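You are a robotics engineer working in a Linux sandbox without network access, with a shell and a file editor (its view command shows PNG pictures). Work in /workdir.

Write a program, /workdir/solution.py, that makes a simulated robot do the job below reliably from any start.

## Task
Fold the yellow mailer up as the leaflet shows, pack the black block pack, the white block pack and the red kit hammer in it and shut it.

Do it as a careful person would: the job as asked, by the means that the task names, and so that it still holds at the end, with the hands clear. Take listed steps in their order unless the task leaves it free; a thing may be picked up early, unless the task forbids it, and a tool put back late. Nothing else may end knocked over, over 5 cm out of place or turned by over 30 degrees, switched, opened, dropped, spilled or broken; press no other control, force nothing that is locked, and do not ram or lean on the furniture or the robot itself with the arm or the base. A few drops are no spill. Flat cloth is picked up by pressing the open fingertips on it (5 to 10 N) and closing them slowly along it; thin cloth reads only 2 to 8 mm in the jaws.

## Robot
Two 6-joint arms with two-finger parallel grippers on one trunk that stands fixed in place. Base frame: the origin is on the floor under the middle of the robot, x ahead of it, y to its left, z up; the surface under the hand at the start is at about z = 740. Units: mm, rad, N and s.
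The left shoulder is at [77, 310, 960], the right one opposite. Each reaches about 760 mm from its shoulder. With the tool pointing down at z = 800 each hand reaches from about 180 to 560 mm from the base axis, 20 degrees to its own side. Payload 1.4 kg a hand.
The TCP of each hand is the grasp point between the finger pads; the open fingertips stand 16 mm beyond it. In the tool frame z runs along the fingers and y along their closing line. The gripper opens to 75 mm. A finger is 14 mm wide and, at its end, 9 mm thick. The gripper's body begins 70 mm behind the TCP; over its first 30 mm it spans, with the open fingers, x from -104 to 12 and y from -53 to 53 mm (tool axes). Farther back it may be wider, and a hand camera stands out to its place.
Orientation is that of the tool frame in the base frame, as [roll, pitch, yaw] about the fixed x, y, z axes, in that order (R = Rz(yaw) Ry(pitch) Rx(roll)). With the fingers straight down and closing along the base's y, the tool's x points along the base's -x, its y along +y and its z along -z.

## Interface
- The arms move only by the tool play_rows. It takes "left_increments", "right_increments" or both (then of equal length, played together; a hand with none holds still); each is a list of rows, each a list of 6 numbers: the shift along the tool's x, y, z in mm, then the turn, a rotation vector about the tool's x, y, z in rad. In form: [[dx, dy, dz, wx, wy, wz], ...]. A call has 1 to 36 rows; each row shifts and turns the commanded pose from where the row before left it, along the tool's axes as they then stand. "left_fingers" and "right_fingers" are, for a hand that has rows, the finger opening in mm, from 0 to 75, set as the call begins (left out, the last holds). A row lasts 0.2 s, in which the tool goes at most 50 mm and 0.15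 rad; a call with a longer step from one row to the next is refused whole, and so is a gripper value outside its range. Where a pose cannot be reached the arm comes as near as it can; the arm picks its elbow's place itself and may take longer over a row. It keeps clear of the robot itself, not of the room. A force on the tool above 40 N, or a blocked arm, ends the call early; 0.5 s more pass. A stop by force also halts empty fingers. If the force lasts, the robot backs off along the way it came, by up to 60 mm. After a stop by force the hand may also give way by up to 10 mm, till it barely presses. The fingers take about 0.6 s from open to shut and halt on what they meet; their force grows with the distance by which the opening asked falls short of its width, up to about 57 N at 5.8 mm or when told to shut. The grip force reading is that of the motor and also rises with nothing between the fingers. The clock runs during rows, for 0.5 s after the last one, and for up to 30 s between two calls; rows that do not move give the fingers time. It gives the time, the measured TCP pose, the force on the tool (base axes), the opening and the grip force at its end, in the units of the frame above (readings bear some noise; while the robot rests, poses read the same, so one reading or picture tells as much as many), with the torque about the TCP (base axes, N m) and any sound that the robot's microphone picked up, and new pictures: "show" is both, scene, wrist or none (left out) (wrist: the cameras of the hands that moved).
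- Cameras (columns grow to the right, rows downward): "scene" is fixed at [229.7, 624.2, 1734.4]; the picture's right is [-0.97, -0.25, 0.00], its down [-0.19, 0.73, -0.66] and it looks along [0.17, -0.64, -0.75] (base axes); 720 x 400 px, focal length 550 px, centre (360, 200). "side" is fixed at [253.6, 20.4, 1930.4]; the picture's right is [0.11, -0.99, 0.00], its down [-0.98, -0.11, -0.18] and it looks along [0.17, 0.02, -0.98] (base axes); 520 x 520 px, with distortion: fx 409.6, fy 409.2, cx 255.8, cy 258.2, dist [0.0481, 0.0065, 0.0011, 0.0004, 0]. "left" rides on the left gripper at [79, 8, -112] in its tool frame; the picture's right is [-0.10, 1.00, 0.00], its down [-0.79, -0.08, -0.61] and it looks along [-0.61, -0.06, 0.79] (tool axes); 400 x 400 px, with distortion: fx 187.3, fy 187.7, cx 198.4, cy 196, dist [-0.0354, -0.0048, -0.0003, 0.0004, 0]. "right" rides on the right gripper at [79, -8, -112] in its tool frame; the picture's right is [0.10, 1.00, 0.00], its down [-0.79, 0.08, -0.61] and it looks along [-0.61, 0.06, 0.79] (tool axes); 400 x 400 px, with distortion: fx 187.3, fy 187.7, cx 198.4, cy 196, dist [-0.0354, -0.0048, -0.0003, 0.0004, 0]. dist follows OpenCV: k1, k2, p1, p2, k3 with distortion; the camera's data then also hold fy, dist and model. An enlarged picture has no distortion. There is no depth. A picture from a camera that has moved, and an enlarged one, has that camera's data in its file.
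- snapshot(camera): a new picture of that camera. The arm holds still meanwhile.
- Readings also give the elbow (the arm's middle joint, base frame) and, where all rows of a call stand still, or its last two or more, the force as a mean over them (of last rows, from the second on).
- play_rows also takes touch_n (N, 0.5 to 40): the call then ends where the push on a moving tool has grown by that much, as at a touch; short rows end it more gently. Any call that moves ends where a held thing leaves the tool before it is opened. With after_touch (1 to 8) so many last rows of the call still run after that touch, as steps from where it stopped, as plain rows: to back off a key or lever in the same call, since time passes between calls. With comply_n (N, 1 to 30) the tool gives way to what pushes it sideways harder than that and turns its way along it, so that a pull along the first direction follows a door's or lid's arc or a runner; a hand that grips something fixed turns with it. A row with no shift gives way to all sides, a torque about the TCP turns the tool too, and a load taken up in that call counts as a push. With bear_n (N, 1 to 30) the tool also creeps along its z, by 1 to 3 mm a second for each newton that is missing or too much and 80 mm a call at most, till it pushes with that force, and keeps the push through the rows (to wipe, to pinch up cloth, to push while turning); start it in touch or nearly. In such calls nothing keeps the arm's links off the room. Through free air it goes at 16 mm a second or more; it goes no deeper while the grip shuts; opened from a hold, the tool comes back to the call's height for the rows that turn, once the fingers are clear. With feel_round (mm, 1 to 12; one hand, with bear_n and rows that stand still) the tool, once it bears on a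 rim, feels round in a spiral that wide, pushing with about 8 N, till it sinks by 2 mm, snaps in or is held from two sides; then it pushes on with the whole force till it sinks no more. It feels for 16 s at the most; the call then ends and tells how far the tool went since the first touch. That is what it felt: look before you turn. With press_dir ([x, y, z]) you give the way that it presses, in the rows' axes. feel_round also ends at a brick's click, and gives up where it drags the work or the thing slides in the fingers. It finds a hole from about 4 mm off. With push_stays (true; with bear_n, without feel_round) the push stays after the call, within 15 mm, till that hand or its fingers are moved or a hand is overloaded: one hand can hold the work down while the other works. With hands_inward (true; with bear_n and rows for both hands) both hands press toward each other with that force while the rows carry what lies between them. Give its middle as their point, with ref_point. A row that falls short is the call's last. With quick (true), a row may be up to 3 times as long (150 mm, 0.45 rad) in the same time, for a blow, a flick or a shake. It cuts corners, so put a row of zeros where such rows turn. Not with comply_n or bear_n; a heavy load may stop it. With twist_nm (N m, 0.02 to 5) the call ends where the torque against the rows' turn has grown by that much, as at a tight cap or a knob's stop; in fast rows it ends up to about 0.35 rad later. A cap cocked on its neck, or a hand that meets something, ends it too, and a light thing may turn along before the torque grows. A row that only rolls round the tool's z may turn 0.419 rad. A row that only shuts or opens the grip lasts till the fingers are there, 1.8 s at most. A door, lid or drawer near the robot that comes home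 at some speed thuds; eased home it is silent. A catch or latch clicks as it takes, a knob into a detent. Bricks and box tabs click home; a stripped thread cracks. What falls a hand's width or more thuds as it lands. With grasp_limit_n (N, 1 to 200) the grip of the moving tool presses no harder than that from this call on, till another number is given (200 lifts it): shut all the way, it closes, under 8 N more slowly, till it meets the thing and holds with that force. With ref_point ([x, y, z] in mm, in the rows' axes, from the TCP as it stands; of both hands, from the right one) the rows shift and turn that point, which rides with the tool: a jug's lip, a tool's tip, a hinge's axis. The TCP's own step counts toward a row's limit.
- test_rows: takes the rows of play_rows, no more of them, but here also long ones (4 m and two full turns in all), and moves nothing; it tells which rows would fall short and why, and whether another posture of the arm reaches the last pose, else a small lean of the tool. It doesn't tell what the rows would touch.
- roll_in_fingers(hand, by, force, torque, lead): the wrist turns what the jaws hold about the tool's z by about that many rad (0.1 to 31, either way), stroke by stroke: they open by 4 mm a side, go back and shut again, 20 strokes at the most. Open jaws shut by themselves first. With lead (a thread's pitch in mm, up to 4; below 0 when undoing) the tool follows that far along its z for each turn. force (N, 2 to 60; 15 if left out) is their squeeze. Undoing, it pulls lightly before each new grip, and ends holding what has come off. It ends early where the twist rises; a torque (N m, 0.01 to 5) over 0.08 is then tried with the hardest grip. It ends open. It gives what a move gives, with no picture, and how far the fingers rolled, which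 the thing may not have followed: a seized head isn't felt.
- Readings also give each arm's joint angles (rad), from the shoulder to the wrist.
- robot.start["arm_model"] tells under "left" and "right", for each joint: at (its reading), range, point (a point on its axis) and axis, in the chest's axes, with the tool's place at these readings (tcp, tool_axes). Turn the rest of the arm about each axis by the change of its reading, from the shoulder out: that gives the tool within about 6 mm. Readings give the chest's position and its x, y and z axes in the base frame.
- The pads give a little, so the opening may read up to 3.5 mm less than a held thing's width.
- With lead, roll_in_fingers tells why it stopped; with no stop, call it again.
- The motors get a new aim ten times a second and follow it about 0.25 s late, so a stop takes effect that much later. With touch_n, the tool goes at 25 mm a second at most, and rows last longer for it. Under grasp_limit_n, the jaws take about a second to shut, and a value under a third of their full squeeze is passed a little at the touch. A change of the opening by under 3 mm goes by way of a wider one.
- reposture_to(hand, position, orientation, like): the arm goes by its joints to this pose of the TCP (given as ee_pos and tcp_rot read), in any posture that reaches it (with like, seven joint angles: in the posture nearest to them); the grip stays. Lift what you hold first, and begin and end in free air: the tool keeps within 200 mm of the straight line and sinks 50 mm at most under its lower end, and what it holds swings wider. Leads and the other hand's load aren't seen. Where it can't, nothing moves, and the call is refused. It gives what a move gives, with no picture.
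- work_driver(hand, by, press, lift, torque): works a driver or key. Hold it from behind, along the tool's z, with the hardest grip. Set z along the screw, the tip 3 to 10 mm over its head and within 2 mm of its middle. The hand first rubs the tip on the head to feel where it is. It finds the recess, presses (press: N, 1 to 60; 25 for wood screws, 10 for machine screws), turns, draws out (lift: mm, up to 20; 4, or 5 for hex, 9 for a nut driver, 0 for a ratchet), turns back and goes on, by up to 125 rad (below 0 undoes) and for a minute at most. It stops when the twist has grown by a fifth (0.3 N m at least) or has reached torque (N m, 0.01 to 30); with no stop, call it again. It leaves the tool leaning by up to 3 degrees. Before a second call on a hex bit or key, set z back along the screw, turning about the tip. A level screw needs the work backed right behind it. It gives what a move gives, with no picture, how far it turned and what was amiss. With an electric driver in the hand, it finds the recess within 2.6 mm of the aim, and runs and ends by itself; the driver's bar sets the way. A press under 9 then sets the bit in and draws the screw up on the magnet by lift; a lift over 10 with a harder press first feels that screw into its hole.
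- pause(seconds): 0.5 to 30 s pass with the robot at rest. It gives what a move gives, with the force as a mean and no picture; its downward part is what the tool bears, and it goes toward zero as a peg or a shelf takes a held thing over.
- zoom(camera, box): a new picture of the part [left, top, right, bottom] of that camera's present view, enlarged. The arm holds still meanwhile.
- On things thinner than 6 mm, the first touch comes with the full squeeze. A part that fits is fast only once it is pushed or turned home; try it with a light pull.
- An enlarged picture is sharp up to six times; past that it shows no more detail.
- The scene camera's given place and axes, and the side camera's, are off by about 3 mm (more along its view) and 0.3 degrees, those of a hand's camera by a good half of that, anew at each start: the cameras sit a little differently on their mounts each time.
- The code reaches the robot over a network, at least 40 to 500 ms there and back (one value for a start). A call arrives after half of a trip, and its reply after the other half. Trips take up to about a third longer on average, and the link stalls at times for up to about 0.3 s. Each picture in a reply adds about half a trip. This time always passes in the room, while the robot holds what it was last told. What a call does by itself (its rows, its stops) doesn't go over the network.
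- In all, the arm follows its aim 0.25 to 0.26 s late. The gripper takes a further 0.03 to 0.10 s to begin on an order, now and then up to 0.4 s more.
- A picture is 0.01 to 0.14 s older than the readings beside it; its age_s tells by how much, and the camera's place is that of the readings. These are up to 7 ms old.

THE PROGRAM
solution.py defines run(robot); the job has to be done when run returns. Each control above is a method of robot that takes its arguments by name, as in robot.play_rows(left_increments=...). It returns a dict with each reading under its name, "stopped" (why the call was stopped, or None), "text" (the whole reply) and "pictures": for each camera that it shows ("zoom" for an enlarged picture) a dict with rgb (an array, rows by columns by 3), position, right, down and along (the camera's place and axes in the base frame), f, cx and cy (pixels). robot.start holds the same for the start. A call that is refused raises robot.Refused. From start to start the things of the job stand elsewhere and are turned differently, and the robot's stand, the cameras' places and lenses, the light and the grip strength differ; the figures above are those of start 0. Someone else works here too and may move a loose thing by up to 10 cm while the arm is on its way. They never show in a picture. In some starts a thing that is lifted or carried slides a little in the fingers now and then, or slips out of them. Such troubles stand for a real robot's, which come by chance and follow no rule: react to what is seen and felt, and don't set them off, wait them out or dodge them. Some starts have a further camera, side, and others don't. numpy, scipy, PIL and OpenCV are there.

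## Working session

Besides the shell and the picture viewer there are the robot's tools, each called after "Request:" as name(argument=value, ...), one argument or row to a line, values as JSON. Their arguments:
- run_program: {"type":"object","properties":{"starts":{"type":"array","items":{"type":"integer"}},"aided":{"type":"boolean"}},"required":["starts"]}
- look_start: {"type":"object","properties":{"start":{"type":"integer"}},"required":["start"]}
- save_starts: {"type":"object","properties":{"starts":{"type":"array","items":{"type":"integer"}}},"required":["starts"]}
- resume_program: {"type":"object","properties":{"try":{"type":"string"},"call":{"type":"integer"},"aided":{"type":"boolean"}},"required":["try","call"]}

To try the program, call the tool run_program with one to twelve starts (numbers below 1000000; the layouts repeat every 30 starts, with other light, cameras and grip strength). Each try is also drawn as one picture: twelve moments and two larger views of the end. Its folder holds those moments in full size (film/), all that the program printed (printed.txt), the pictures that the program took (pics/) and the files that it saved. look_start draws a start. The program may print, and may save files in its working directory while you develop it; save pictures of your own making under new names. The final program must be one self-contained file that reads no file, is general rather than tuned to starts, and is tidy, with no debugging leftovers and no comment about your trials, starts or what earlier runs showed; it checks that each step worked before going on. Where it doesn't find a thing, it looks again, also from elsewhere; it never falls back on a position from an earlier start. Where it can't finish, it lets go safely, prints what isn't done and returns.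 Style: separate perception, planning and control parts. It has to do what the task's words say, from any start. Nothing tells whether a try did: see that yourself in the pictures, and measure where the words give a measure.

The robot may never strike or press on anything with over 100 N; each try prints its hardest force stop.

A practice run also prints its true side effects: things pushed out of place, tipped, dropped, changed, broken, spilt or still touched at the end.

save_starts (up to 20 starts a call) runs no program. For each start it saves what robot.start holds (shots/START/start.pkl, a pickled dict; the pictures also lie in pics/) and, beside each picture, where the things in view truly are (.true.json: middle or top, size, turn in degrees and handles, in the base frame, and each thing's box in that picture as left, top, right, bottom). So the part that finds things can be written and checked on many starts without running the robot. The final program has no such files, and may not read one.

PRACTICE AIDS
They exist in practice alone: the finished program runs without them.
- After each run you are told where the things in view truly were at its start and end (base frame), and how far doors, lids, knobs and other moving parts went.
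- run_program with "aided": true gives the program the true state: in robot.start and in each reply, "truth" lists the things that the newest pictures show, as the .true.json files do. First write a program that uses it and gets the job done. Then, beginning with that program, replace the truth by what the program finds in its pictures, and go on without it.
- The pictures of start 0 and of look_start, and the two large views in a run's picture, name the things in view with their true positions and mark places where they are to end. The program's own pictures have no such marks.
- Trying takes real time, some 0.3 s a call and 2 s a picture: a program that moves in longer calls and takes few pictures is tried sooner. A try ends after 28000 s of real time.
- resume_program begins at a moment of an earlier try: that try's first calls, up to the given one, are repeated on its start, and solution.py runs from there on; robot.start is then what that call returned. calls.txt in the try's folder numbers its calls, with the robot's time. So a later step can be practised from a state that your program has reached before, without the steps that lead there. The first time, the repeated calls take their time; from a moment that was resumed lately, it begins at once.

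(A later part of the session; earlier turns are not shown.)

```bash
cd /workdir/dev; cat p2_sight.py p3_things.py
```

```text
# ---------------------------------------------------------------- perception: the mailer

NAMES = list(PANELS)
CREASES = NAMES[1:]


def _carried():
    """For each panel, the creases that move it."""
    table = np.zeros((len(NAMES), len(CREASES)))
    for row, name in zip(table, NAMES):
        while name != "floor":
            row[CREASES.index(name)] = 1
            name = PANELS[name].parent
    return table


def _edges(stride=7):
    """Points along every panel's edge: its panel, its place and outward direction there, and whether it is a crease."""
    rows = []
    for index, (name, panel) in enumerate(PANELS.items()):
        joined = [other for key, other in PANELS.items() if other.parent == name or key == panel.parent]
        for a, b, outward in zip(panel.corners, np.roll(panel.corners, -1, 0), panel.normals):
            count = round(np.linalg.norm(b - a) / stride)
            for point in np.linspace(a, b, 2 * count + 1)[1::2]:
                beyond = apply(panel.flat, point + outward)
                crease = any(other.distance(apply(inverse(other.flat), beyond)) == 0 for other in joined)
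                notch = name == "front" and outward[0] > 0.9 and abs(point[1]) < 12
                tab = name.endswith("inner") and outward[0] > 0.9 and 21 < abs(point[1]) < 49
                if not notch:
                    rows.append([index, *(point + 4 * tab * outward), *outward, crease])
    rows = np.array(rows)
    return rows[:, 0].astype(int), rows[:, 1:4], rows[:, 4:7], rows[:, 7] > 0


CARRIED = _carried()
EDGE_PANEL, EDGE_POINT, EDGE_OUTWARD, EDGE_IS_CREASE = _edges()


def panel_poses(place, angles):
    return place @ np.array(list(crease_frames(angles).values()))


def edge_points(poses, inward=0):
    own = poses[EDGE_PANEL]
    return np.einsum("nij,nj->ni", own[:, :3, :3], EDGE_POINT - inward * EDGE_OUTWARD) + own[:, :3, 3]


def card_in_line(poses, eye, points, own):
    """How far (mm) behind each point the line of sight first meets a panel other than its own; negative if before it."""
    nearest = np.full(len(points), np.inf)
    for index, (panel, pose) in enumerate(zip(PANELS.values(), poses)):
        start, ray = (eye - pose[:3, 3]) @ pose[:3, :3], (points - eye) @ pose[:3, :3]
        share = -start[2] / (ray[:, 2] + 1e-9)
        inside = ((start + share[:, None] * ray) @ panel.normals.T <= panel.offsets + 0.5).all(1)
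        nearest = np.where(inside & (share > 0) & (own != index), np.minimum(share, nearest), nearest)
    return (nearest - 1) * np.linalg.norm(points - eye, axis=1)


def sample(image, pixels, outside=0.0):
    """An image's values at pixel positions, given as an array of rows by columns by 2."""
    return cv2.remap(image, pixels.astype(np.float32), None, cv2.INTER_LINEAR, borderValue=outside)


def hidden_by(balls, camera, rays):
    """Which of these rays, given in the camera's axes, pass through a sphere."""
    middles = apply(inverse(camera), balls[:, :3])
    grazing = (middles ** 2).sum(1) - (balls[:, 3] + 5) ** 2
    rays = rays / np.linalg.norm(rays, axis=-1, keepdims=True)
    return (rays @ middles[grazing > 400].T > np.sqrt(grazing[grazing > 400])).any(-1)


class View:
    """A picture made ready for measuring. For a hand's camera, `hand`, `joints` and `tip` are the readings beside it."""

    def __init__(self, picture, arms, hand=None, joints=None, tip=np.eye(4)):
        self.picture, self.hand, self.joints = picture, hand, joints
        self.given = frame(pointing(picture["along"], picture["right"]), picture["position"])
        self.mount = inverse(tip) @ self.given
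        self.camera = self.given
        self.rgb = cv2.GaussianBlur(picture["rgb"].astype(np.float32), (0, 0), 0.7)
        red, green, blue = self.rgb.transpose(2, 0, 1)
        self.card = ((blue < 0.47 * green) & (red > 45) & (green > 0.56 * red) & (green < 1.08 * red)).astype(np.float32)
        self.yellow = (red + green) / 2 - blue
        self.yellow /= np.median(self.yellow[self.card > 0]) if self.card.sum() > 200 else 150
        self.clear = self.unhidden(arms)

    def unhidden(self, balls):
        """The pixels that none of these spheres hides."""
        picture, (height, width) = self.picture, self.card.shape
        grid = np.stack(np.meshgrid(np.arange(1.5, width, 4), np.arange(1.5, height, 4)), -1)
        rays = np.dstack([(grid - (picture["cx"], picture["cy"])) / picture["f"], np.ones(grid.shape[:2])])
        rays[..., :2] += (grid - self.pixels(apply(self.given, rays))) / picture["f"]
        return cv2.resize(np.float32(~hidden_by(balls, self.given, rays)), (width, height))

    def pixels(self, points):
        """Where points of the base frame show in the picture; those behind the camera fall outside it."""
        picture, seen = self.picture, apply(inverse(self.camera), points)
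        depth = np.maximum(seen[..., 2], 1e-3)
        x, y = np.clip(seen[..., 0] / depth, -9, 9), np.clip(seen[..., 1] / depth, -9, 9)
        if "dist" in picture:
            k1, k2, p1, p2, k3 = picture["dist"]
            r = np.minimum(x * x + y * y, 3)
            radial = 1 + r * (k1 + r * (k2 + r * k3))
            x, y = x * radial + 2 * p1 * x * y + p2 * (r + 2 * x * x), y * radial + p1 * (r + 2 * y * y) + 2 * p2 * x * y
        return np.stack([picture["f"] * x + picture["cx"], picture.get("fy", picture["f"]) * y + picture["cy"]], -1)


class Contours:
    """The card's edges that an eye at this place sees, against the room or against card farther off."""

    def __init__(self, poses, eye, chosen=slice(None)):
        panel, crease = EDGE_PANEL[chosen], EDGE_IS_CREASE[chosen]
        points, normal = edge_points(poses)[chosen], poses[panel, :3, 2]
        outward = np.einsum("nij,nj->ni", poses[panel, :3, :3], EDGE_OUTWARD[chosen])
        along, ray = np.cross(normal, outward), points - eye
        across = np.cross(along, ray)
        across *= (np.sign((across * outward).sum(1)) / np.linalg.norm(across, axis=1))[:, None]
        facing = -np.sign((normal * ray).sum(1))[:, None]
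        points = points + CARD / 2 * np.where(crease[:, None], across, facing * normal)
        cut = CARD * abs((normal * across).sum(1)) * ((outward * ray).sum(1) < 0) * ~crease
        before = card_in_line(poses, eye, points - 2 * outward, panel)
        beyond = card_in_line(poses, eye, points + (cut + 3.5)[:, None] * across, panel)
        keep = (before > -4) & (np.isinf(beyond) | (beyond > 6) & ~crease)
        self.panel, self.points, self.along, self.across = panel[keep], points[keep], along[keep], across[keep]
        self.cut, self.free = cut[keep], np.isinf(beyond[keep])
        self.levers = np.c_[self.across, np.cross(self.points, self.across)]

    def project(self, view):
        """Each point's pixel, its edge's direction and normal there, and the pixels that a millimetre makes."""
        self.pixels = view.pixels(self.points)
        self.tangent = view.pixels(self.points + self.along) - self.pixels
        self.tangent /= np.linalg.norm(self.tangent, axis=1)[:, None] + 1e-9
        self.normal = self.tangent[:, ::-1] * (1, -1)
        gain = ((view.pixels(self.points + self.across) - self.pixels) * self.normal).sum(1)
        self.normal *= np.sign(gain)[:, None]
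        self.gain = abs(gain) + 1e-6
        self.shown = sample(view.clear, self.pixels[None])[0] > 0.99

    def find(self, view, reach):
        """How far (mm) beyond each point the picture has such an edge, within `reach` pixels, and how plain it is."""
        shares = np.linspace(-1, 1, 41)
        offsets = np.multiply.outer(reach * np.ones(len(self.points)), shares)

        def at(image, shift, aside=0):
            steps = offsets + np.reshape(shift, (-1, 1))
            return sample(image, (self.pixels + aside * self.tangent)[:, None] + steps[..., None] * self.normal[:, None])

        drop = sum(at(view.yellow, -0.75, aside) - at(view.yellow, 0.75, aside) for aside in (-1.5, 0, 1.5)) / 3
        cut = self.cut * self.gain
        drop = np.where((self.free | (cut > 0.8))[:, None], drop, abs(drop))
        behind = at(view.card, cut + 3)
        plain = drop * at(view.card, -1.5) * at(view.clear, 2) * np.where(self.free[:, None], 1 - 0.8 * behind, behind)
        rows, peak = np.arange(len(plain)), (plain * np.exp(-shares ** 2)).argmax(1)
        near = abs(offsets - offsets[rows, peak, None]) < 1.6
        weights = np.maximum(drop - 0.5 * drop[rows, peak, None], 0) * near + 1e-9 * near
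        return (weights * offsets).sum(1) / weights.sum(1) / self.gain, plain[rows, peak] * self.shown


def hinge_twists(place, poses):
    """What a millimetre or a degree of the mailer's place, and a degree of each crease, does to the card."""
    axes = np.r_[place[:3, :3].T, -poses[1:, :3, 1]] * np.radians(1)
    points = np.r_[poses[[0, 0, 0], :3, 3], poses[1:, :3, 3]]
    return np.r_[np.c_[place[:3, :3].T, np.zeros((3, 3))], np.c_[np.cross(points, axes), axes]]


def edge_slopes(contours, twists):
    """How far (mm) each edge point moves outward for a unit of each of the mailer's values."""
    return contours.levers @ twists.T * np.c_[np.ones((len(contours.panel), 6)), CARRIED[contours.panel]]


def locate(views, place, angles, shift, turn_by):
    """The place, within a shift (mm) and a turn (degrees) of this one, where the card covers most of what is yellow."""
    points = edge_points(panel_poses(np.eye(4), angles), 8)[::7]
    maps = [cv2.GaussianBlur((2 * view.card - 1) * view.clear, (0, 0), 2) for view in views]
    for stride, twirl in ((20, 10), (7, 3.5), (3, 1.5)):
        marks = np.arange(-shift, shift + 1, stride)
        shifts = np.stack(np.meshgrid(marks, marks, [0]), -1).reshape(-1, 1, 3)
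        found = []
        for yaw in np.arange(-turn_by, turn_by + 0.1, twirl):
            turned = place @ frame(rot_z(yaw))
            scores = sum(sample(image, view.pixels(apply(turned, points) + shifts)).mean(1) for view, image in zip(views, maps))
            found.append((scores.max(), frame(origin=shifts[scores.argmax(), 0]) @ turned))
        place, shift, turn_by = max(found, key=lambda entry: entry[0])[1], 1.05 * stride, 1.05 * twirl
    return place


class Sight:
    """What is known of the mailer's place and creases and of the arms' errors: one estimate that pictures refine."""

    COUNT = 6 + len(CREASES)
    SLOTS = {"left": slice(COUNT, COUNT + 18), "right": slice(COUNT + 18, COUNT + 36)}
    WOBBLE = np.array([0.8, 0.8, 0.8, 0.17, 0.17, 0.17])

    def __init__(self):
        self.place, self.angles = frame(origin=(0, 0, TABLE)), dict.fromkeys(CREASES, 0.0)
        self.errors = {hand: ArmErrors(hand) for hand in HANDS}
        self.variance = np.diag(np.r_[np.ones(self.COUNT), ArmErrors.SPREAD, ArmErrors.SPREAD] ** 2)
        self.support = {}

    def doubt(self, shift, yaw, tilt, creases):
        """Start afresh on the mailer, with these spreads (mm, degrees) about what is expected of it now."""
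        self.place = frame(rot_z(heading(self.place)), (*self.place[:2, 3], TABLE))
        spreads = np.r_[shift, shift, 0.1 + tilt, tilt, tilt, yaw, [creases[name] for name in CREASES]]
        self.variance = block_diag(np.diag(spreads ** 2), self.variance[self.COUNT:, self.COUNT:])

    def aim_camera(self, view, wobble=np.zeros(6)):
        if view.hand:
            view.camera = self.errors[view.hand].true_camera(view.joints, nudge(wobble) @ view.mount)

    def camera_twists(self, view):
        """What a unit of each of the arm's errors, and of the picture's own wobble, does to its camera."""
        values, step = self.errors[view.hand].values, 1e-3
        cameras = [ArmErrors(view.hand, values + step * change[:18]).true_camera(view.joints, nudge(step * change[18:]) @ view.mount)
                   for change in np.eye(25, 24, -1)]
        return np.array([twist(cameras[0], camera) for camera in cameras[1:]]) / step

    def refine(self, views, rounds=(1, 0.7, 0.45, 0.3, 0.18, 0.1, 0.05, 0.02)):
        """Fit the card's edges to those in the hands' pictures, looking less far for them in each round."""
        count = len(self.variance)
        variance = block_diag(self.variance, np.diag(np.tile(self.WOBBLE, len(views)) ** 2))
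        prior, change = np.linalg.inv(variance), np.zeros(len(variance))
        place, angles, errors = self.place, dict(self.angles), dict(self.errors)
        cameras = [self.camera_twists(view) for view in views]
        for scale in rounds:
            poses, parts = panel_poses(self.place, self.angles), []
            twists = hinge_twists(self.place, poses)
            for index, (view, camera) in enumerate(zip(views, cameras)):
                own = slice(count + 6 * index, count + 6 * index + 6)
                self.aim_camera(view, change[own])
                contours = Contours(poses, view.camera[:3, 3])
                contours.project(view)
                slopes = np.zeros((len(contours.panel), len(change)))
                slopes[:, :self.COUNT] = edge_slopes(contours, twists)
                slopes[:, self.SLOTS[view.hand]], slopes[:, own] = np.split(-contours.levers @ camera.T, [18], 1)
                reach = np.clip(2.5 * scale * contours.gain * np.sqrt((slopes @ variance * slopes).sum(1)), 3, 32)
                offsets, plain = contours.find(view, reach)
                noise = np.hypot(0.5 / contours.gain, 0.7) * np.where(contours.free, 1, 1.5)
                found = plain > np.where(contours.free, 0.1, 0.06)
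                parts.append([a[contours.shown] for a in (slopes, offsets, noise, reach / contours.gain, found, contours.panel)])
            slopes, offsets, noise, reach, found, panel = map(np.concatenate, zip(*parts))
            step = np.zeros(len(change))
            for width in (1, 0.6, 0.4, 0.25):
                weights = found / noise ** 2 / (1 + ((offsets - slopes @ step) / np.maximum(width * reach, noise)) ** 2) ** 2
                information = prior + slopes.T * weights @ slopes / 3
                step = np.linalg.solve(information, slopes.T * weights @ offsets / 3 - prior @ change)
            change += step
            self.place = place @ nudge(change[:6])
            self.angles = {name: angles[name] + more for name, more in zip(CREASES, change[6:])}
            self.errors.update({hand: ArmErrors(hand, errors[hand].values + change[slot]) for hand, slot in self.SLOTS.items()})
        self.variance = np.linalg.inv(information)[:count, :count]
        fits = found & (abs(offsets - slopes @ step) < 2 * noise)
        self.support = {name: (fits[panel == index].sum(), (panel == index).sum()) for index, name in enumerate(NAMES)}
        return fits.sum() / (len(fits) + 10)


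# ---------------------------------------------------------------- perception: the things on the table

def disc(diameter):
    size = 2 * int(diameter / 2) + 1
    return cv2.getStructuringElement(cv2.MORPH_ELLIPSE, (size, size))


def closed(image, diameter):
    return cv2.morphologyEx(image.astype(np.float32), cv2.MORPH_CLOSE, disc(diameter))


def opened(image, diameter):
    return cv2.morphologyEx(image.astype(np.float32), cv2.MORPH_OPEN, disc(diameter))


def level_grid(low, high, height, cell):
    """Points of a level plane; rows run along x and columns along y."""
    x, y = np.meshgrid(np.arange(low[0], high[0], cell), np.arange(low[1], high[1], cell), indexing="ij")
    return np.dstack([x, y, np.full(x.shape, height)])


def from_above(view, grid):
    """A view's colours on a level grid, and where it sees that grid well."""
    pixels, ray = view.pixels(grid), grid - view.camera[:3, 3]
    steep = -ray[..., 2] > 0.55 * np.linalg.norm(ray, axis=2)
    return sample(view.rgb, pixels) + 1, (sample(view.clear, pixels) > 0.99) & steep


def looks_red(rgb, cell):
    return (rgb[..., 0] > 1.9 * rgb[..., 1]) & (rgb[..., 2] > 0.55 * rgb[..., 1])


def looks_black(rgb, cell):
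    """Dark and grey, with yellow print on it."""
    bright = np.percentile(rgb[..., 1][rgb[..., 1] > 2], 85) if rgb.max() > 2 else 255
    dark = (rgb.max(2) < 0.52 * bright) & (rgb[..., 2] > 0.55 * rgb[..., 0])
    yellow = rgb[..., 2] < 0.62 * np.minimum(rgb[..., 0], rgb[..., 1])
    return closed((dark | yellow) * closed(dark, 30 / cell), 6 / cell)


def looks_white(rgb, cell):
    """White, with dark print on it."""
    ground = closed(rgb, 14 / cell)
    strokes = (rgb[..., 1] < 0.84 * ground[..., 1]) & (ground[..., 2] > 0.76 * ground[..., 0]) & (ground[..., 1] > 90)
    return opened(closed(strokes & ~looks_red(rgb, cell), 15 / cell), 15 / cell)


class Item:
    """A thing to pack. Its x axis runs along it; `shape` and `face` are rectangles (x from, x to, half the width)."""

    def __init__(self, looks, shape, face, face_height, grip_at):
        self.looks, self.shape, self.face, self.face_height, self.grip_at = looks, shape, face, face_height, grip_at
        self.width = 2 * shape[0][2]
        self.outline = np.array([(x, y, 0) for low, high, half in shape for y in (-half, half)
                                 for x in np.linspace(low, high, int((high - low) / 15) + 2)])

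    def pattern(self, yaw, cell):
        """Weights that favour the thing's face and shun a rim around it."""
        points = level_grid((-80, -80), (80.1, 80.1), 0, cell) @ rot_z(yaw)
        beyond = np.min([np.maximum(abs(points[..., 0] - (low + high) / 2) - (high - low) / 2, abs(points[..., 1]) - half)
                         for low, high, half in self.face], 0)
        inside = np.clip(0.5 - beyond / cell, 0, 1)
        rim = (1 - inside) * (beyond < 11)
        return (inside / inside.sum() - rim / rim.sum()).astype(np.float32) / 2

    def find(self, views, ground, low, high):
        """Its pose, if it lies at the height `ground` between two corners, and how well it fits, up to 1."""
        yaws = np.arange(0, 180 * len(self.shape), 6)
        for cell in (2.5, 1):
            grid = level_grid(np.subtract(low, 80), np.add(high, 80), ground + self.face_height, cell)
            votes = [((2.0 * self.looks(rgb, cell) - 1) * seen, seen) for rgb, seen in (from_above(v, grid) for v in views)]
            evidence = (sum(vote for vote, _ in votes) / np.maximum(sum(seen for _, seen in votes), 1)).astype(np.float32)
            found = []
            for yaw in yaws:
                scores = cv2.matchTemplate(evidence, self.pattern(yaw, cell), cv2.TM_CCORR)
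                found.append((scores.max(), yaw, np.unravel_index(scores.argmax(), scores.shape)))
            score, yaw, index = max(found)
            middle = low + cell * np.array(index)
            low, high, yaws = middle - 5, middle + 5, yaw + np.arange(-6, 6.1, 1.5)
        return frame(rot_z(yaw), (*middle, ground)), score


ITEMS = {
    "black block pack": Item(looks_black, [(-44, 44, 27)], [(-45, 45, 28)], 10, 0),
    "white block pack": Item(looks_white, [(-44, 44, 27)], [(-40, 40, 23)], 17, 0),
    "red kit hammer": Item(looks_red, [(-60, 44, 5), (44, 60, 29)], [(-60, 44, 6), (44, 60, 29)], 8, 16),
}


class Clutter:
    """What else stands on the table: all that has not the table's colour. Cloth is high, and the leaflet leans back."""

    CORNER, CELL = np.array([150, -850]), 5

    def __init__(self, views, place):
        grid = level_grid(self.CORNER, (900, 550), TABLE, self.CELL)
        local = apply(inverse(place), grid) * (1, 1, 0)
        off_card = np.min([panel.distance(apply(inverse(panel.flat), local)) for panel in PANELS.values()], 0)
        on_table = grid[..., 0] > place[0, 3] - 135
        bare, cloth = np.zeros((2, *on_table.shape))
        for view in views:
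            rgb, seen = from_above(view, grid)
            tint = np.log(rgb[..., :2] / rgb[..., 2:])
            around = seen & on_table & (off_card > 15) & (off_card < 45)
            if around.sum() > 150:
                alike = np.linalg.norm(tint - np.median(tint[around], 0), axis=2) < 0.22
                lit = rgb[..., 1] > 0.55 * np.median(rgb[around][:, 1])
                bare += seen * opened(alike & lit | (off_card < 9) | ~seen, 7)
                cloth += seen * (sample(view.card, view.pixels(grid)) - 0.5)
        taken = opened((bare == 0) & on_table & (off_card > 9), 3) > 0
        behind = taken & (grid[..., 0] > place[0, 3] + 250) & (abs(grid[..., 1] - place[1, 3] + 70) < 130)
        self.back = grid[behind][:, 0].min(initial=900)
        self.layers = [(height, self.CELL * (cv2.distanceTransform(np.uint8(~cells), cv2.DIST_L2, 5) - 0.5))
                       for height, cells in ((27, taken), (65, opened(taken & (cloth > 0), 7) > 0))]

    def gap(self, balls):
        """The least room (mm) between these spheres and the clutter."""
        balls = balls.reshape(-1, 4)
        cells = np.clip(np.rint((balls[:, :2] - self.CORNER) / self.CELL).astype(int), 0, np.array(self.layers[0][1].shape) - 1)
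        gaps = [np.hypot(np.maximum(beside[tuple(cells.T)], 0), np.maximum(balls[:, 2] - TABLE - height, 0))
                for height, beside in self.layers]
        gaps.append(0.9 * (self.back + 0.4 * (balls[:, 2] - TABLE) - balls[:, 0]))
        return (np.min(gaps, 0) - balls[:, 3]).min()
```

```bash
cd /workdir/dev; cat p4_room.py p6_arms.py
```

```text
# ---------------------------------------------------------------- planning: room for the arms

NO_LOAD, NO_BALLS = np.zeros(6), np.zeros((0, 4))
PAST_FINGERS = unit((-0.27, 0, 0.96))
MOST_BEND = 13
FINGER_COUNT, HAND_COUNT = 2 * len(FINGER_BALLS), len(hand_balls(0))
PLATE_MIDDLE, PLATE_HALF = np.array([47, 0, 822]), np.array([123, 425, 43])


class Way:
    """A pose of the fingertips, the load that the hand puts on there, and the creases' angles then."""

    def __init__(self, pose, load=NO_LOAD, angles=None):
        self.pose, self.load, self.angles = pose, load, angles


class Step:
    """One stretch of a hand's work, in the mailer's frame.

    `fingers` is the opening asked for and `width` the one expected; `touch` names what the fingers may meet.
    After the step the hand waits for `hold` seconds, and its opening has to lie within `holds`."""

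    def __init__(self, name, ways, fingers=None, width=None, grip=None, pace=10, touch=(), rows=1, hold=0, holds=None):
        self.name, self.ways, self.fingers, self.grip = name, ways, fingers, grip
        self.width = fingers if width is None else width
        self.pace, self.touch, self.rows, self.hold, self.holds = pace, touch, rows, hold, holds


def card_gap(balls, states, touch=()):
    """The least room (mm) between spheres in the mailer's frame and the card or the table, and what sets it.

    `balls` has one set of spheres for each of the card's `states`."""
    frames = [crease_frames(angles) for angles in states]
    gaps = {"table": balls[..., 2]}
    for name, panel in PANELS.items():
        poses = np.array([f[name] for f in frames])
        gaps[name] = panel.distance((balls[..., :3] - poses[:, None, :3, 3]) @ poses[:, :3, :3])
    allowance = 11 * (np.arange(balls.shape[1]) < FINGER_COUNT)
    return min(((d - balls[..., 3] + allowance * (name in touch)).min(), name) for name, d in gaps.items())


def plate_gap(balls):
    outside = np.maximum(abs(balls[..., :3] - PLATE_MIDDLE) - PLATE_HALF, 0)
    return (np.linalg.norm(outside, axis=-1) - balls[..., 3]).min()


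class Room:
    """What one arm has to keep clear of: the card, the robot, the clutter, the other arm and the things to pack."""

    def __init__(self, errors, place, angles, clutter, arm=NO_BALLS, things=NO_BALLS):
        self.hand, self.errors, self.place, self.angles = errors.hand, errors, place, angles
        self.clutter, self.arm, self.things = clutter, arm, things

    def changed(self, **changes):
        room = copy(self)
        vars(room).update(changes)
        return room

    def gaps(self, balls, states, touch=()):
        gaps = [(plate_gap(balls[:, :HAND_COUNT]) - 10, "the robot"),
                card_gap(moved_balls(inverse(self.place), balls), states, touch)]
        if self.clutter:
            gaps.append((self.clutter.gap(balls[:, FINGER_COUNT * ("clutter" in touch):]), "clutter"))
        if len(self.arm):
            gaps.append((ball_gap(balls, self.arm) - 15, "the other arm"))
        if len(self.things):
            gaps.append((ball_gap(balls, self.things), "a thing"))
        return gaps

    def reach(self, poses, loads=NO_LOAD):
        """The room left to the arm's limits, both where it truly is and where it is told to be."""
        told = forward(self.hand, self.errors.motor_joints(poses, loads))
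        return np.minimum(reach_margin(self.hand, poses), reach_margin(self.hand, told))

    def margins(self, steps):
        """For each step and each kind of limit, the room that is left: (mm or degrees, what limits, step)."""
        found, angles = [], self.angles
        for step in steps:
            states = []
            for way in step.ways:
                angles = way.angles or angles
                states.append(angles)
            poses = self.place @ np.array([way.pose for way in step.ways])
            loads = np.array([move_wrench(self.place, way.load) for way in step.ways])
            joints = solve_joints(self.hand, poses)[0]
            gaps = [(self.reach(poses, loads).min(), "reach"),
                    (2.5 * (MOST_BEND - abs(joint_bends(self.hand, joints, loads)).max()), "the arm's softness"),
                    *self.gaps(arm_balls(self.hand, joints, step.width), states, step.touch)]
            found += [(room, what, step.name) for room, what in gaps]
        return found

    def score(self, steps):
        return soft_least([room for room, *_ in self.margins(steps)])

    def clearance(self, joints, opening, cargo=NO_BALLS):
        """The least room (mm) around the arm in any of these postures, with `cargo` riding on the hand."""
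        balls = np.concatenate([arm_balls(self.hand, joints, opening), moved_balls(forward(self.hand, joints), cargo)], 1)
        return min(self.gaps(balls, [self.angles]))[0]

    def route(self, start, end, opening, cargo=NO_BALLS):
        """Stations on a short and clear way between two poses, with the joints going straight from one to the next."""
        def near(pose):
            return [pose, backed(pose, 50), *(shifted(pose, z * UP) for z in (50, 110, 180))]

        out = SIGN[self.hand]
        high = [frame(rot_z(-out * swing) @ rot_y(-tilt) @ DOWN, (60 + r * cos(swing), out * (300 - r * sin(swing)), z))
                for swing in (0, 35, 65) for r, z, tilt in ((250, 1010, 10), (330, 1090, 30), (380, 940, 25))]
        poses = np.array(near(start) + near(end) + high)
        joints, usable = solve_joints(self.hand, poses)[0], self.reach(poses) > 6
        usable[[0, 5]] = True

        def length(a, b):
            return abs((joints[a] - joints[b]) * (1, 1, 1, 0.6, 0.6, 0.4)).max()

        @lru_cache(None)
        def room(a, b):
            return self.clearance(np.linspace(joints[a], joints[b], 3 + int(length(a, b) / 2.5)), opening, cargo)

        paths = {tuple(dict.fromkeys((0, a, b, c, 5))) for a in range(5) for b in (0, *range(10, len(poses))) for c in range(5, 10)}
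        paths = sorted((path for path in paths if usable[list(path)].all() and path[-1] == 5),
                       key=lambda path: sum(length(a, b) + 3 for a, b in zip(path, path[1:])))
        for wanted in (22, 12, 5, -4):
            for path in paths:
                if all(room(a, b) > min(wanted, room(a, a) - 2, room(b, b) - 2) and min(room(b, b) - wanted, b != 5) >= 0
                       for a, b in zip(path, path[1:])):
                    return poses[list(path[1:])]
        return None


def viewpoints(room, mount, target, scatter, distances, count):
    """Up to `count` free poses from which the hand's camera sees the surroundings of a point past its fingers."""
    random, tries = np.random.default_rng(0), 25 * count
    tilts = np.c_[random.uniform(0, 360, tries), 66 * random.random(tries) ** 0.7, random.uniform(0, 360, tries)]
    poses = np.tile(np.eye(4), (tries, 1, 1))
    poses[:, :3, :3] = Rotation.from_euler("ZYZ", tilts, degrees=True).as_matrix() @ DOWN
    sight_line = mount[:3, 3] + np.outer(random.uniform(*distances, tries), PAST_FINGERS)
    poses[:, :3, 3] = target + random.uniform(-1, 1, (tries, 3)) * scatter - np.einsum("nij,nj->ni", poses[:, :3, :3], sight_line)
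    free = (pose for pose in poses[room.reach(poses) > 12] if room.clearance(solve_joints(room.hand, pose[None])[0], 75) > 35)
    return list(islice(free, count))


def information(room, mount, pose):
    """What a picture from this pose would tell about the mailer's place and creases, and how many edge points it has."""
    camera, poses = pose @ mount, panel_poses(room.place, room.angles)
    contours = Contours(poses, camera[:3, 3])
    rays = apply(inverse(camera), contours.points)
    arms = np.vstack([arm_balls(room.hand, solve_joints(room.hand, pose)[0], 75), room.arm])
    shown = (abs(rays[:, :2]).max(1) < rays[:, 2]) & ~hidden_by(arms, camera, rays)
    slopes = edge_slopes(contours, hinge_twists(room.place, poses))
    weights = shown * np.where(contours.free, 1, 0.3) / (3 * (0.5 + (rays[:, 2] / 370) ** 2))
    return slopes.T * weights @ slopes, shown.sum()


def telling_views(room, mount, start, variance, count):
    """The poses whose pictures, together, leave least doubt about the mailer."""
    top = edge_points(panel_poses(room.place, room.angles))[:, 2].max()
    target = (*room.place[:2, 3], 0.7 * TABLE + 0.3 * top)
    choices = [(pose, information(room, mount, pose)[0]) for pose in viewpoints(room, mount, target, (50, 70, 30), (230, 400), 45)]
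    known, chosen = np.linalg.inv(variance), [start]
    enough = np.r_[0.3, 0.3, 0.3, 0.15, 0.15, 0.15, np.full(len(CREASES), 0.8)] ** 2

    def cost(choice):
        travel = abs(np.subtract(*solve_joints(room.hand, np.array([choice[0], chosen[-1]]))[0])).max()
        return np.log(np.diag(np.linalg.inv(known + choice[1])) + enough).sum() + travel / 150

    while choices and len(chosen) <= count:
        pose, gained = min(choices, key=cost)
        choices = [choice for choice in choices if gap(choice[0] @ mount, pose @ mount)[0] > 100]
        known = known + gained
        chosen.append(pose)
    return chosen[1:]


def varied_views(room, mount, count):
    """Poses that see the flat blank from postures as unlike as can be, in an order that makes short moves."""
    poses = [pose for pose in viewpoints(room, mount, apply(room.place, (40, 0, 0)), (110, 140, 0), (210, 390), 110)
             if information(room, mount, pose)[1] > 75]
    joints = solve_joints(room.hand, np.array(poses))[0]
    apart = cdist(*[joints * (1, 1, 1, 1, 1, 0.5)] * 2)
    chosen = [apart.sum(1).argmin()]
    while len(chosen) < min(count, len(poses)):
        chosen.append(apart[chosen].min(0).argmax())
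    order = [chosen.pop(0)]
    while chosen:
        order.append(chosen.pop(apart[order[-1], chosen].argmin()))
    return [poses[index] for index in order]


def swept(hand, place, steps):
    """Spheres that cover all the room that an arm takes in these steps."""
    parts = []
    for step in steps:
        poses = place @ np.array([way.pose for way in step.ways[::-3]])
        parts.append(arm_balls(hand, solve_joints(hand, poses)[0], step.width).reshape(-1, 4))
    return np.vstack(parts)


def staying(steps, work):
    """These steps, and a last one in which the hand stays where it is while another's work moves the card."""
    states = [way.angles for step in work for way in step.ways if way.angles][::-2]
    last = steps[-1]
    return steps + [Step("stay", [Way(last.ways[-1].pose, angles=a) for a in states], None, last.width, touch=last.touch)]


def search(score, seeds, strides, enough, rounds=4):
    """Raise a score by changing one value at a time, from the best of some seeds, until it is enough."""
    best, values = max((score(*seed), tuple(seed)) for seed in seeds)
    strides = np.array(strides, float)
    for _ in range(rounds):
        for _ in range(6):
            before = best
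            for change in np.diag(strides)[strides > 0]:
                for sign in (1, -1):
                    while best < enough:
                        tried = tuple(values + sign * change)
                        result = score(*tried)
                        if result <= best + 0.01:
                            break
                        best, values = result, tried
            if best < before + 0.1:
                break
        strides /= 2
    return values, best


def soft_least(values, width=2.0):
    """A little under the least of the values; it rises when any of the lowest does."""
    values = np.array(values)
    return values.min() - width * np.log(np.exp((values.min() - values) / width).sum())


# ---------------------------------------------------------------- control

class Trouble(Exception):
    """A step did not go as planned."""


class Arms:
    """Moves the fingertips along true poses in the base frame, allowing for the arms' errors and softness."""

    def __init__(self, robot, errors):
        self.robot, self.reply, self.errors, self.heard = robot, robot.start, errors, ""
        self.command = {hand: read_tip(self.reply, hand) for hand in HANDS}
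        self.load = {hand: NO_LOAD for hand in HANDS}

    def call(self, control, **arguments):
        reply = getattr(self.robot, control)(**arguments)
        if "time" in reply:
            self.reply = reply
            self.heard += "".join(line for line in reply["text"].splitlines() if line.startswith("heard"))
        return reply

    def joints(self, hand):
        return read_joints(self.reply, hand)

    def tip(self, hand):
        return self.errors[hand].true_tip(self.joints(hand))

    def width(self, hand):
        return self.reply[hand + "_width"]

    def balls(self, hand):
        return arm_balls(hand, self.joints(hand) + self.errors[hand].zeros, self.width(hand))

    def view(self, camera, picture):
        """A picture that was taken just now, made ready for measuring."""
        arms = np.vstack([arm_balls(hand, self.joints(hand), self.width(hand)) if hand == camera else self.balls(hand)
                          for hand in HANDS])
        if camera not in HANDS:
            return View(picture, arms)
        view = View(picture, arms, camera, self.joints(camera), read_tip(self.reply, camera))
        view.camera = self.errors[camera].true_camera(view.joints, view.mount)
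        return view

    def snapshot(self, camera):
        return self.view(camera, self.call("snapshot", camera=camera)["pictures"][camera])

    def aim(self, hand):
        """The true pose that the hand is told to hold, less the lead that makes its load."""
        joints = solve_joints(hand, self.command[hand])[0]
        bend = np.zeros(6)
        for _ in range(3):
            bend = joint_bends(hand, joints - bend + self.errors[hand].zeros, self.load[hand])
        return self.errors[hand].true_tip(joints - bend)

    def shortfall(self, hand):
        """The further force that would bring the fingertips to their aim."""
        return np.linalg.solve(compliance(hand, self.joints(hand)), (self.aim(hand) - self.tip(hand))[:3, 3])

    def follow(self, paths, pace=10, least=1, **options):
        """Play ways, given in the base frame, for one hand or for both in step; raises Trouble where the robot stops."""
        last, poses = [Way(self.aim(hand), self.load[hand]) for hand in paths], {hand: [] for hand in paths}
        for ways in zip(*paths.values()):
            strides = np.max([(*gap(a.pose, b.pose), np.linalg.norm(b.load[:3] - a.load[:3])) for a, b in zip(last, ways)], 0)
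            count = int(np.ceil(max(*strides / (pace, 6.5, 2), 0.1)))
            for hand, a, b in zip(paths, last, ways):
                for share in np.arange(1, count + 1) / count:
                    joints = self.errors[hand].motor_joints(blend(a.pose, b.pose, share), a.load + share * (b.load - a.load))
                    poses[hand].append(forward(hand, joints))
                self.load[hand] = b.load
            last = ways
        self.send({hand: rows + rows[-1:] * (least - len(rows)) for hand, rows in poses.items()}, **options)

    def send(self, poses, **options):
        count = max(map(len, poses.values()))
        for first in range(0, count, 36):
            increments = {}
            for hand, row_poses in poses.items():
                rows = increments[hand + "_increments"] = []
                for index in range(first, min(first + 36, count)):
                    pose = row_poses[min(index, len(row_poses) - 1)]
                    change = TIP @ inverse(self.command[hand]) @ pose @ inverse(TIP)
                    rows.append([float(x) for x in (*change[:3, 3], *rotvec(change))])
                    self.command[hand] = pose
            stopped = self.call("play_rows", **increments, **options)["stopped"]
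            if stopped:
                for hand in poses:
                    self.command[hand], self.load[hand] = read_tip(self.reply, hand), NO_LOAD
                raise Trouble(stopped)

    def play(self, place, **steps):
        """Carry out a step, planned in the frame `place`, for one hand or one for each, and check how it ends."""
        options, paths = {}, {}
        for hand, step in steps.items():
            paths[hand] = [Way(place @ way.pose, move_wrench(place, way.load)) for way in step.ways]
            if step.fingers is not None:
                options[hand + "_fingers"] = float(step.fingers)
            if step.grip:
                options["grasp_limit_n"] = step.grip
        self.follow(paths, min(step.pace for step in steps.values()), max(step.rows for step in steps.values()), **options)
        for hand, step in steps.items():
            if step.holds and not step.holds[0] < self.width(hand) < step.holds[1]:
                raise Trouble(f"the {hand} fingers do not hold what they should")
            if gap(self.aim(hand), self.tip(hand))[0] > 45:
                raise Trouble(f"the {hand} hand is held back")
            if step.hold:
                self.call("pause", seconds=step.hold)

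    def glide(self, hand, stations, opening=None):
        """Go through free air by the joints, past stations given as true poses."""
        joints, poses = solve_joints(hand, self.command[hand])[0], []
        for station in stations:
            target = self.errors[hand].motor_joints(station, NO_LOAD)
            fine = [forward(hand, q) for q in np.linspace(joints, target, 9)]
            strides = np.array([gap(a, b) for a, b in zip(fine, fine[1:])]).max(0) * 8
            count = int(np.ceil(max(strides[0] / 35, strides[1] / 7.5, 0.1)))
            poses += [forward(hand, q) for q in np.linspace(joints, target, count + 1)[1:]]
            joints = target
        self.load[hand] = NO_LOAD
        self.send({hand: poses}, **({} if opening is None else {hand + "_fingers": float(opening)}))
```

```bash
cd /workdir/dev; sed -n 1,270p p5_moves.py
```

```text
# ---------------------------------------------------------------- planning: the moves that fold card

SETTING = 12
ON_CARD = (0.5, 6.5)
BACK_EAR = "left back ear"
LID_REACH = TUCK_REACH = 42


def pressing(force, point):
    return wrench((0, 0, -force), point)


def jaws(panel, reach, along, lean, side, camera):
    """Fingertips at `reach` from a crease and `along` it, lying in a plane that stands `lean` degrees off `panel`.

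    The fingers point at the crease, slanted by `side` toward its +y; `camera` is the sign of the camera's y."""
    return panel @ frame(rot_y(-lean), (reach, along, 0)) @ frame(rot_z(-side) @ pointing((-1, 0, 0), (0, camera, 0)))


def span(angles, name, along, side, camera, lean, press=14, length=None, play=5):
    """Lift a flap off the table: one fingertip pins the card behind the crease, the other takes the flap's edge."""
    crease = crease_frames(angles)[name]
    outward = crease[:3, 0]
    edge = (length or PANELS[name].length) + play
    opening = min(75, edge - 1)
    start = jaws(crease, edge - opening / 2, along, 88, side, camera)
    heel = apply(crease, (edge - opening - 9 + play / 2, along, 1.6))
    middle = start[:3, 3]
    touch = ("table", *PANELS)

    def turned(degrees):
        return hinge(heel, crease[:3, 1], -degrees) @ start

    up = dict(angles, **{name: lean})
    swing = [Way(turned(a), pressing(press, heel), dict(angles, **{name: a})) for a in np.linspace(4, lean, 12)]
    free = shifted(turned(lean), 5 * (UP - outward))
    return [
        Step("over", [Way(shifted(start, z * UP), angles=angles) for z in (60, 11)], opening, touch=touch),
        Step("press", [Way(start), Way(start, pressing(press, middle))], opening, pace=3, touch=touch),
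        Step("close", [Way(start, pressing(press, middle))], 0, 70, grip=15, touch=touch, rows=9, holds=(50, 80)),
        Step("span", swing, None, 70, touch=touch),
        Step("open", [Way(turned(lean), pressing(2, heel), up), Way(free)], 75, touch=touch),
        Step("away", [Way(shifted(turned(0.7 * lean), 60 * UP), angles=dict(angles, **{name: set_angle(lean)}))], 75,
             pace=20, touch=touch),
    ]


def seize(angles, name, to, depth, along, side, camera, grips=(200,), length=None, press=0, least=26):
    """Pinch a raised flap with jaws that stand at the angle `to`; as they shut, the flap rises to that angle."""
    crease = crease_frames(dict(angles, **{name: 0}))[name]
    length = length or PANELS[name].length
    rest = angles[name]
    touch = ("table", name, PANELS[name].parent)

    def width(angle):
        return depth * np.tan(np.radians(to - angle)) + CARD

    def pose(angle, offset):
        edge = crease @ frame(origin=(length * cos(angle), 0, length * sin(angle)))
        return jaws(edge @ frame(rot_y(-to), rot_y(-to) @ (0, 0, offset - CARD / 2)), -depth, along, 0, side, camera)

    opening = min(75, max(least, width(rest) + 14))
    start = pose(rest, width(rest) / 2)
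    load = pressing(press, apply(crease, (0, along, 0)))
    steps = [Step("over", [Way(backed(start, 60), angles=angles), Way(backed(start, 20))], opening, touch=touch),
             Step("down", [Way(start)], opening, pace=5, touch=touch),
             Step("close", [Way(start, load)], 0, width(rest), grip=12, touch=touch, rows=5)]
    marks = np.linspace(rest, to, len(grips) + 1)
    for grip, low, high in zip(grips, marks, marks[1:]):
        ways = [Way(pose(a, width(a) / 2), load, dict(angles, **{name: a})) for a in np.linspace(low, high, 6)]
        steps.append(Step("squeeze", ways, 0, width(high), grip=grip, touch=touch))
    steps[-1].holds = (0.5, 12)
    return steps


def swing(name, course, reach, along, side, camera, loads, touch=()):
    """Carry a pinched panel through a course of crease angles."""
    ways = [Way(jaws(crease_frames(angles)[name], reach, along, 0, side, camera), load, angles)
            for angles, load in zip(course, loads)]
    return Step("swing", ways, None, 3, touch=(name, *touch), holds=(0.5, 12))


def let_go(way, name, opening=30, distance=55):
    return [Step("let go", [Way(way.pose, angles=way.angles)], opening, touch=(name,), rows=2),
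            Step("away", [Way(backed(way.pose, distance))], opening, pace=15, touch=(name,))]


def course(angles, names, marks, stride=6):
    """Crease angles from mark to mark, in small strides."""
    marks = np.array(marks, float).reshape(len(marks), -1)
    rows = [marks[0]]
    for a, b in zip(marks, marks[1:]):
        rows += list(np.linspace(a, b, int(np.ceil(abs(b - a).max() / stride)) + 1)[1:])
    return [dict(angles, **dict(zip(names, row))) for row in rows]


def holding(angles, kept, names):
    """The moments that hold these creases at their angles."""
    frames = crease_frames(angles)
    return wrench(moment=sum(-frames[n][:3, 1] * crease_moment(n, angles[n], kept.get(n, 0)) for n in names))


def swing_back_wall(marks, angles, side, kept=0, stride=6):
    """Carry the back wall by its pinched left ear past marks of the wall's and the ear's angles."""
    def load(state):
        press = np.interp(crease_moment("back", state["back"], kept), (0, 270, 400, 440), (1, 2, 6, 9))
        return holding(state, {"back": kept}, ("back",)) + wrench((-0.2 * press, 0, -press), (66.5, 106, 0))

    states = course(angles, ("back", BACK_EAR), marks, stride)
    return swing(BACK_EAR, states, 40, -50, side, 1, [load(state) for state in states])


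def seize_back_wall(angles, side):
    """The steps that pinch the back wall's left ear, and the wall's and the ear's angles then."""
    to = max(angles[BACK_EAR] + 3, np.interp(angles["back"], (0, 30), (52, 35)))
    return seize(angles, BACK_EAR, to, PANELS[BACK_EAR].length - 40, -50, side, 1), (angles["back"], to)


def lift_back_wall(angles, side):
    """Bend the back wall up a little, which takes the lid off the table and makes the blank shorter."""
    steps, start = seize_back_wall(angles, side)
    return steps + [swing_back_wall([start, (35, 35), (78, 28)], angles, side),
                    swing_back_wall([(78, 28), (38, 38)], angles, side, kept=36)]


def raise_back_wall(angles, side):
    """Swing the back wall far over by its left ear, so that it springs back to nearly upright."""
    steps, start = seize_back_wall(angles, side)
    marks = [(30, 35), (60, 15), (90, 0), (115, -15), (135, -32), (148, -45)]
    further = swing_back_wall([(148, -45), (154, -45)], angles, side, stride=2)
    for way in further.ways:
        way.load = pressing(3, (66.5, 106, 0))
    return steps + [swing_back_wall([start] + [mark for mark in marks if mark[0] > start[0] + 12], angles, side), further,
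                    Step("ease", further.ways[::-1], None, 3, pace=6, touch=further.touch),
                    swing_back_wall([(142, -40), (120, -22), (92, -8)], angles, side, kept=86, stride=10)]


def lean_on_wall(angles, rotation, along=-45, force=18, reach=56):
    """Press on the back wall while the other hand holds it folded over, and let go of it again."""
    def way(back, push):
        state = dict(angles, back=back, lid=min(0, 1.8 * (150 - back)))
        panel = crease_frames(state)["back"]
        load = wrench(push * np.array([-sin(11), 0, -cos(11)]), apply(panel, (reach, along, 0)))
        return Way(fingertip_on(panel, reach, along, rotation), load, state)

    start, touch = way(138, 0).pose, ("back", "lid")
    lean = [way(back, push) for back, push in zip(np.linspace(142, 158, 5), np.linspace(8, force, 5))]
    return [Step("over", [Way(backed(start, d), angles=dict(angles, back=140)) for d in (60, 12)], 0, touch=touch),
            Step("touch", [way(140, 5), lean[0]], 0, pace=4, touch=touch),
            Step("lean", lean[1:], 0, pace=4, touch=touch, hold=SETTING),
            Step("off", [way(150, 8), way(142, 2), Way(start), Way(backed(start, 70))], 0, pace=6, touch=touch)]


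def raise_front_wall(angles, along, side, camera, to=88, depth=24):
    """Swing the front wall far over, so that it springs back to nearly upright."""
    over = course(angles, ("front",), [to, 152])
    back = course(angles, ("front",), [152, 88], 10)[1:]
    reach = PANELS["front"].length - depth

    def load(state, kept):
        press = np.interp(crease_moment("front", state["front"], kept), (0, 270, 440), (1, 4, 9))
        return holding(state, {"front": kept}, ("front",)) + pressing(press, (-66.5, -along, 0))

    grips = (20, 32, 200) if to - angles["front"] > 50 else (200,)
    there, home = (swing("front", part, reach, along, side, camera, [load(state, kept) for state in part])
                   for part, kept in ((over, 0), (back, 86)))
    there.hold = SETTING
    return seize(angles, "front", to, depth, along, side, camera, grips) + [there, home]


def stand_up(angles, name, along, side, camera, press, depth=17):
    """Pinch a flap that stands a little off the table and fold it past upright; it ends held at its ease."""
    states = course(angles, (name,), [68, 102]) + course(angles, (name,), [102, 60], 14)[1:]
    foot = apply(crease_frames(angles)[name], (0, along, 0))
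    loads = [holding(state, {name: 0 if i < 7 else 50}, (name,)) + pressing(press, foot) for i, state in enumerate(states)]
    return seize(angles, name, 68, depth, along, side, camera, (24, 200), press=press) + [
        swing(name, states, PANELS[name].length - depth, along, side, camera, loads)]


def pinch(angles, name, reach, along, side, camera, opening=36):
    """Take hold of a panel that stands free."""
    pose = jaws(crease_frames(angles)[name], reach, along, 0, side, camera)
    return [Step("over", [Way(backed(pose, 70), angles=angles), Way(backed(pose, 35))], opening),
            Step("down", [Way(pose)], opening, pace=7, touch=(name,)),
            Step("close", [Way(pose)], 0, 3, grip=200, touch=(name,), rows=6, holds=ON_CARD)]


def hold_front_wall(angles, along, side, camera, to):
    """Pinch the front wall and set it upright, so that the hand can hold and carry the box."""
    states = course(angles, ("front",), [angles["front"], to + 0.01])
    return pinch(angles, "front", 47, along, side, camera) + [swing("front", states, 47, along, side, camera, [NO_LOAD] * len(states))]


def drag(shift, rotation, force=9):
    """Slide the flat blank over the table under the shut fingertips."""
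    start, touch = frame(rotation, (0, 0, 3)), ("table", *PANELS)
    end = shifted(start, shift)

    def way(pose, press, pull=0):
        return Way(pose, wrench(pull * unit(shift) - press * UP, pose[:3, 3]))

    return [Step("over", [Way(shifted(start, z * UP)) for z in (60, 10)], 0, touch=touch),
            Step("press", [Way(start), way(start, force)], 0, pace=3, touch=touch),
            Step("drag", [way(pose, force, 0.4 * force) for pose in (start, end)], 0, pace=8, touch=touch),
            Step("off", [way(end, force / 2), Way(end), Way(shifted(end, 50 * UP))], 0, touch=touch)]


def fingertip_on(panel, reach, along, rotation, middle=0, half=8):
    """The pose in which a fingertip, turned so, touches a panel's underside at this point.

    The tip lies within `half` of `middle` on the closing line: by default it is that of the shut fingers."""
    normal = panel[:3, 2]
    support = abs(normal @ rotation) @ (7, half, 0)
    return frame(rotation, apply(panel, (reach, along, -CARD / 2)) - support * normal - middle * rotation[:, 1])


def leaning(toward, tilt, roll):
    """A hand that leans by `tilt` toward a heading; with no roll its camera is on the upper side."""
    return rot_z(toward) @ rot_y(tilt) @ DOWN @ rot_z(roll)


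def push_way(state, name, reach, along, rotation, moments=None, middle=0, half=8):
    """A fingertip on a panel's underside that puts these moments on creases, as far as its friction lets it."""
    frames = crease_frames(state)
    panel = frames[name]
    pose = fingertip_on(panel, reach, along, rotation, middle, half)
    if not moments:
        return Way(pose, angles=state)
    point = apply(panel, (reach, along, 0))
    normal, slide = moments[name] / reach * panel[:3, 2], np.zeros(3)
    for other, moment in moments.items():
        if other != name:
            lever = np.cross(point - frames[other][:3, 3], frames[other][:3, 1])
            flat = lever - lever @ panel[:3, 2] * panel[:3, 2]
            slide += flat * (moment - lever @ normal) / (flat @ flat + 100)
    slide *= min(1, 0.65 * np.linalg.norm(normal) / (np.linalg.norm(slide) + 1e-9))
    return Way(pose, wrench(normal + slide, point), state)


def between(first, last, share):
    return leaning(*(first + np.subtract(last, first) * np.clip(share, 0, 1)))


def push_round(angles, name, first, last, most, reach, along, hold=0):
    """Push an ear or a wing round with the shut fingers, and ease off as it springs back."""
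    kept, rest = (0.654 if hold else 0.557) * most - 7, angles.get(name, 0)
    along = np.copysign(along, PANELS[name].corners[:, 1].mean())

    def way(angle, kept=None):
        moments = None if kept is None else {name: crease_moment(name, angle, kept)}
        if moments:
            moments[PANELS[name].parent] = 25
        return push_way(dict(angles, **{name: angle}), name, reach, along, between(first, last, angle / most), moments)

    start, end = way(rest - 17).pose, way(kept - 17).pose
    there = Step("push", [way(a, rest) for a in np.linspace(rest, most, 18)], 0, touch=(name,))
    there.hold = hold
    beside = shifted(start, 26 * crease_frames(angles)[name][:3, 0])
    return [Step("over", [Way(backed(beside, 60), angles=angles), Way(backed(beside, 30)), Way(beside), Way(start)], 0), there,
            Step("back", [way(a, kept) for a in np.linspace(most, kept, 6)], 0, touch=(name,)),
            Step("away", [Way(end), Way(backed(end, 70))], 0, pace=15, touch=(name,))]


def crease_tuck(angles, along, side, camera, most, lid, to=28, depth=38):
    """Pinch the tuck and bend it over, leaning the lid back meanwhile."""
    reach = PANELS["tuck"].length - depth
    over = course(angles, ("tuck", "lid"), [(to, angles.get("lid", 0)), (most, lid)])
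    kept = set_angle(most) + 8
```

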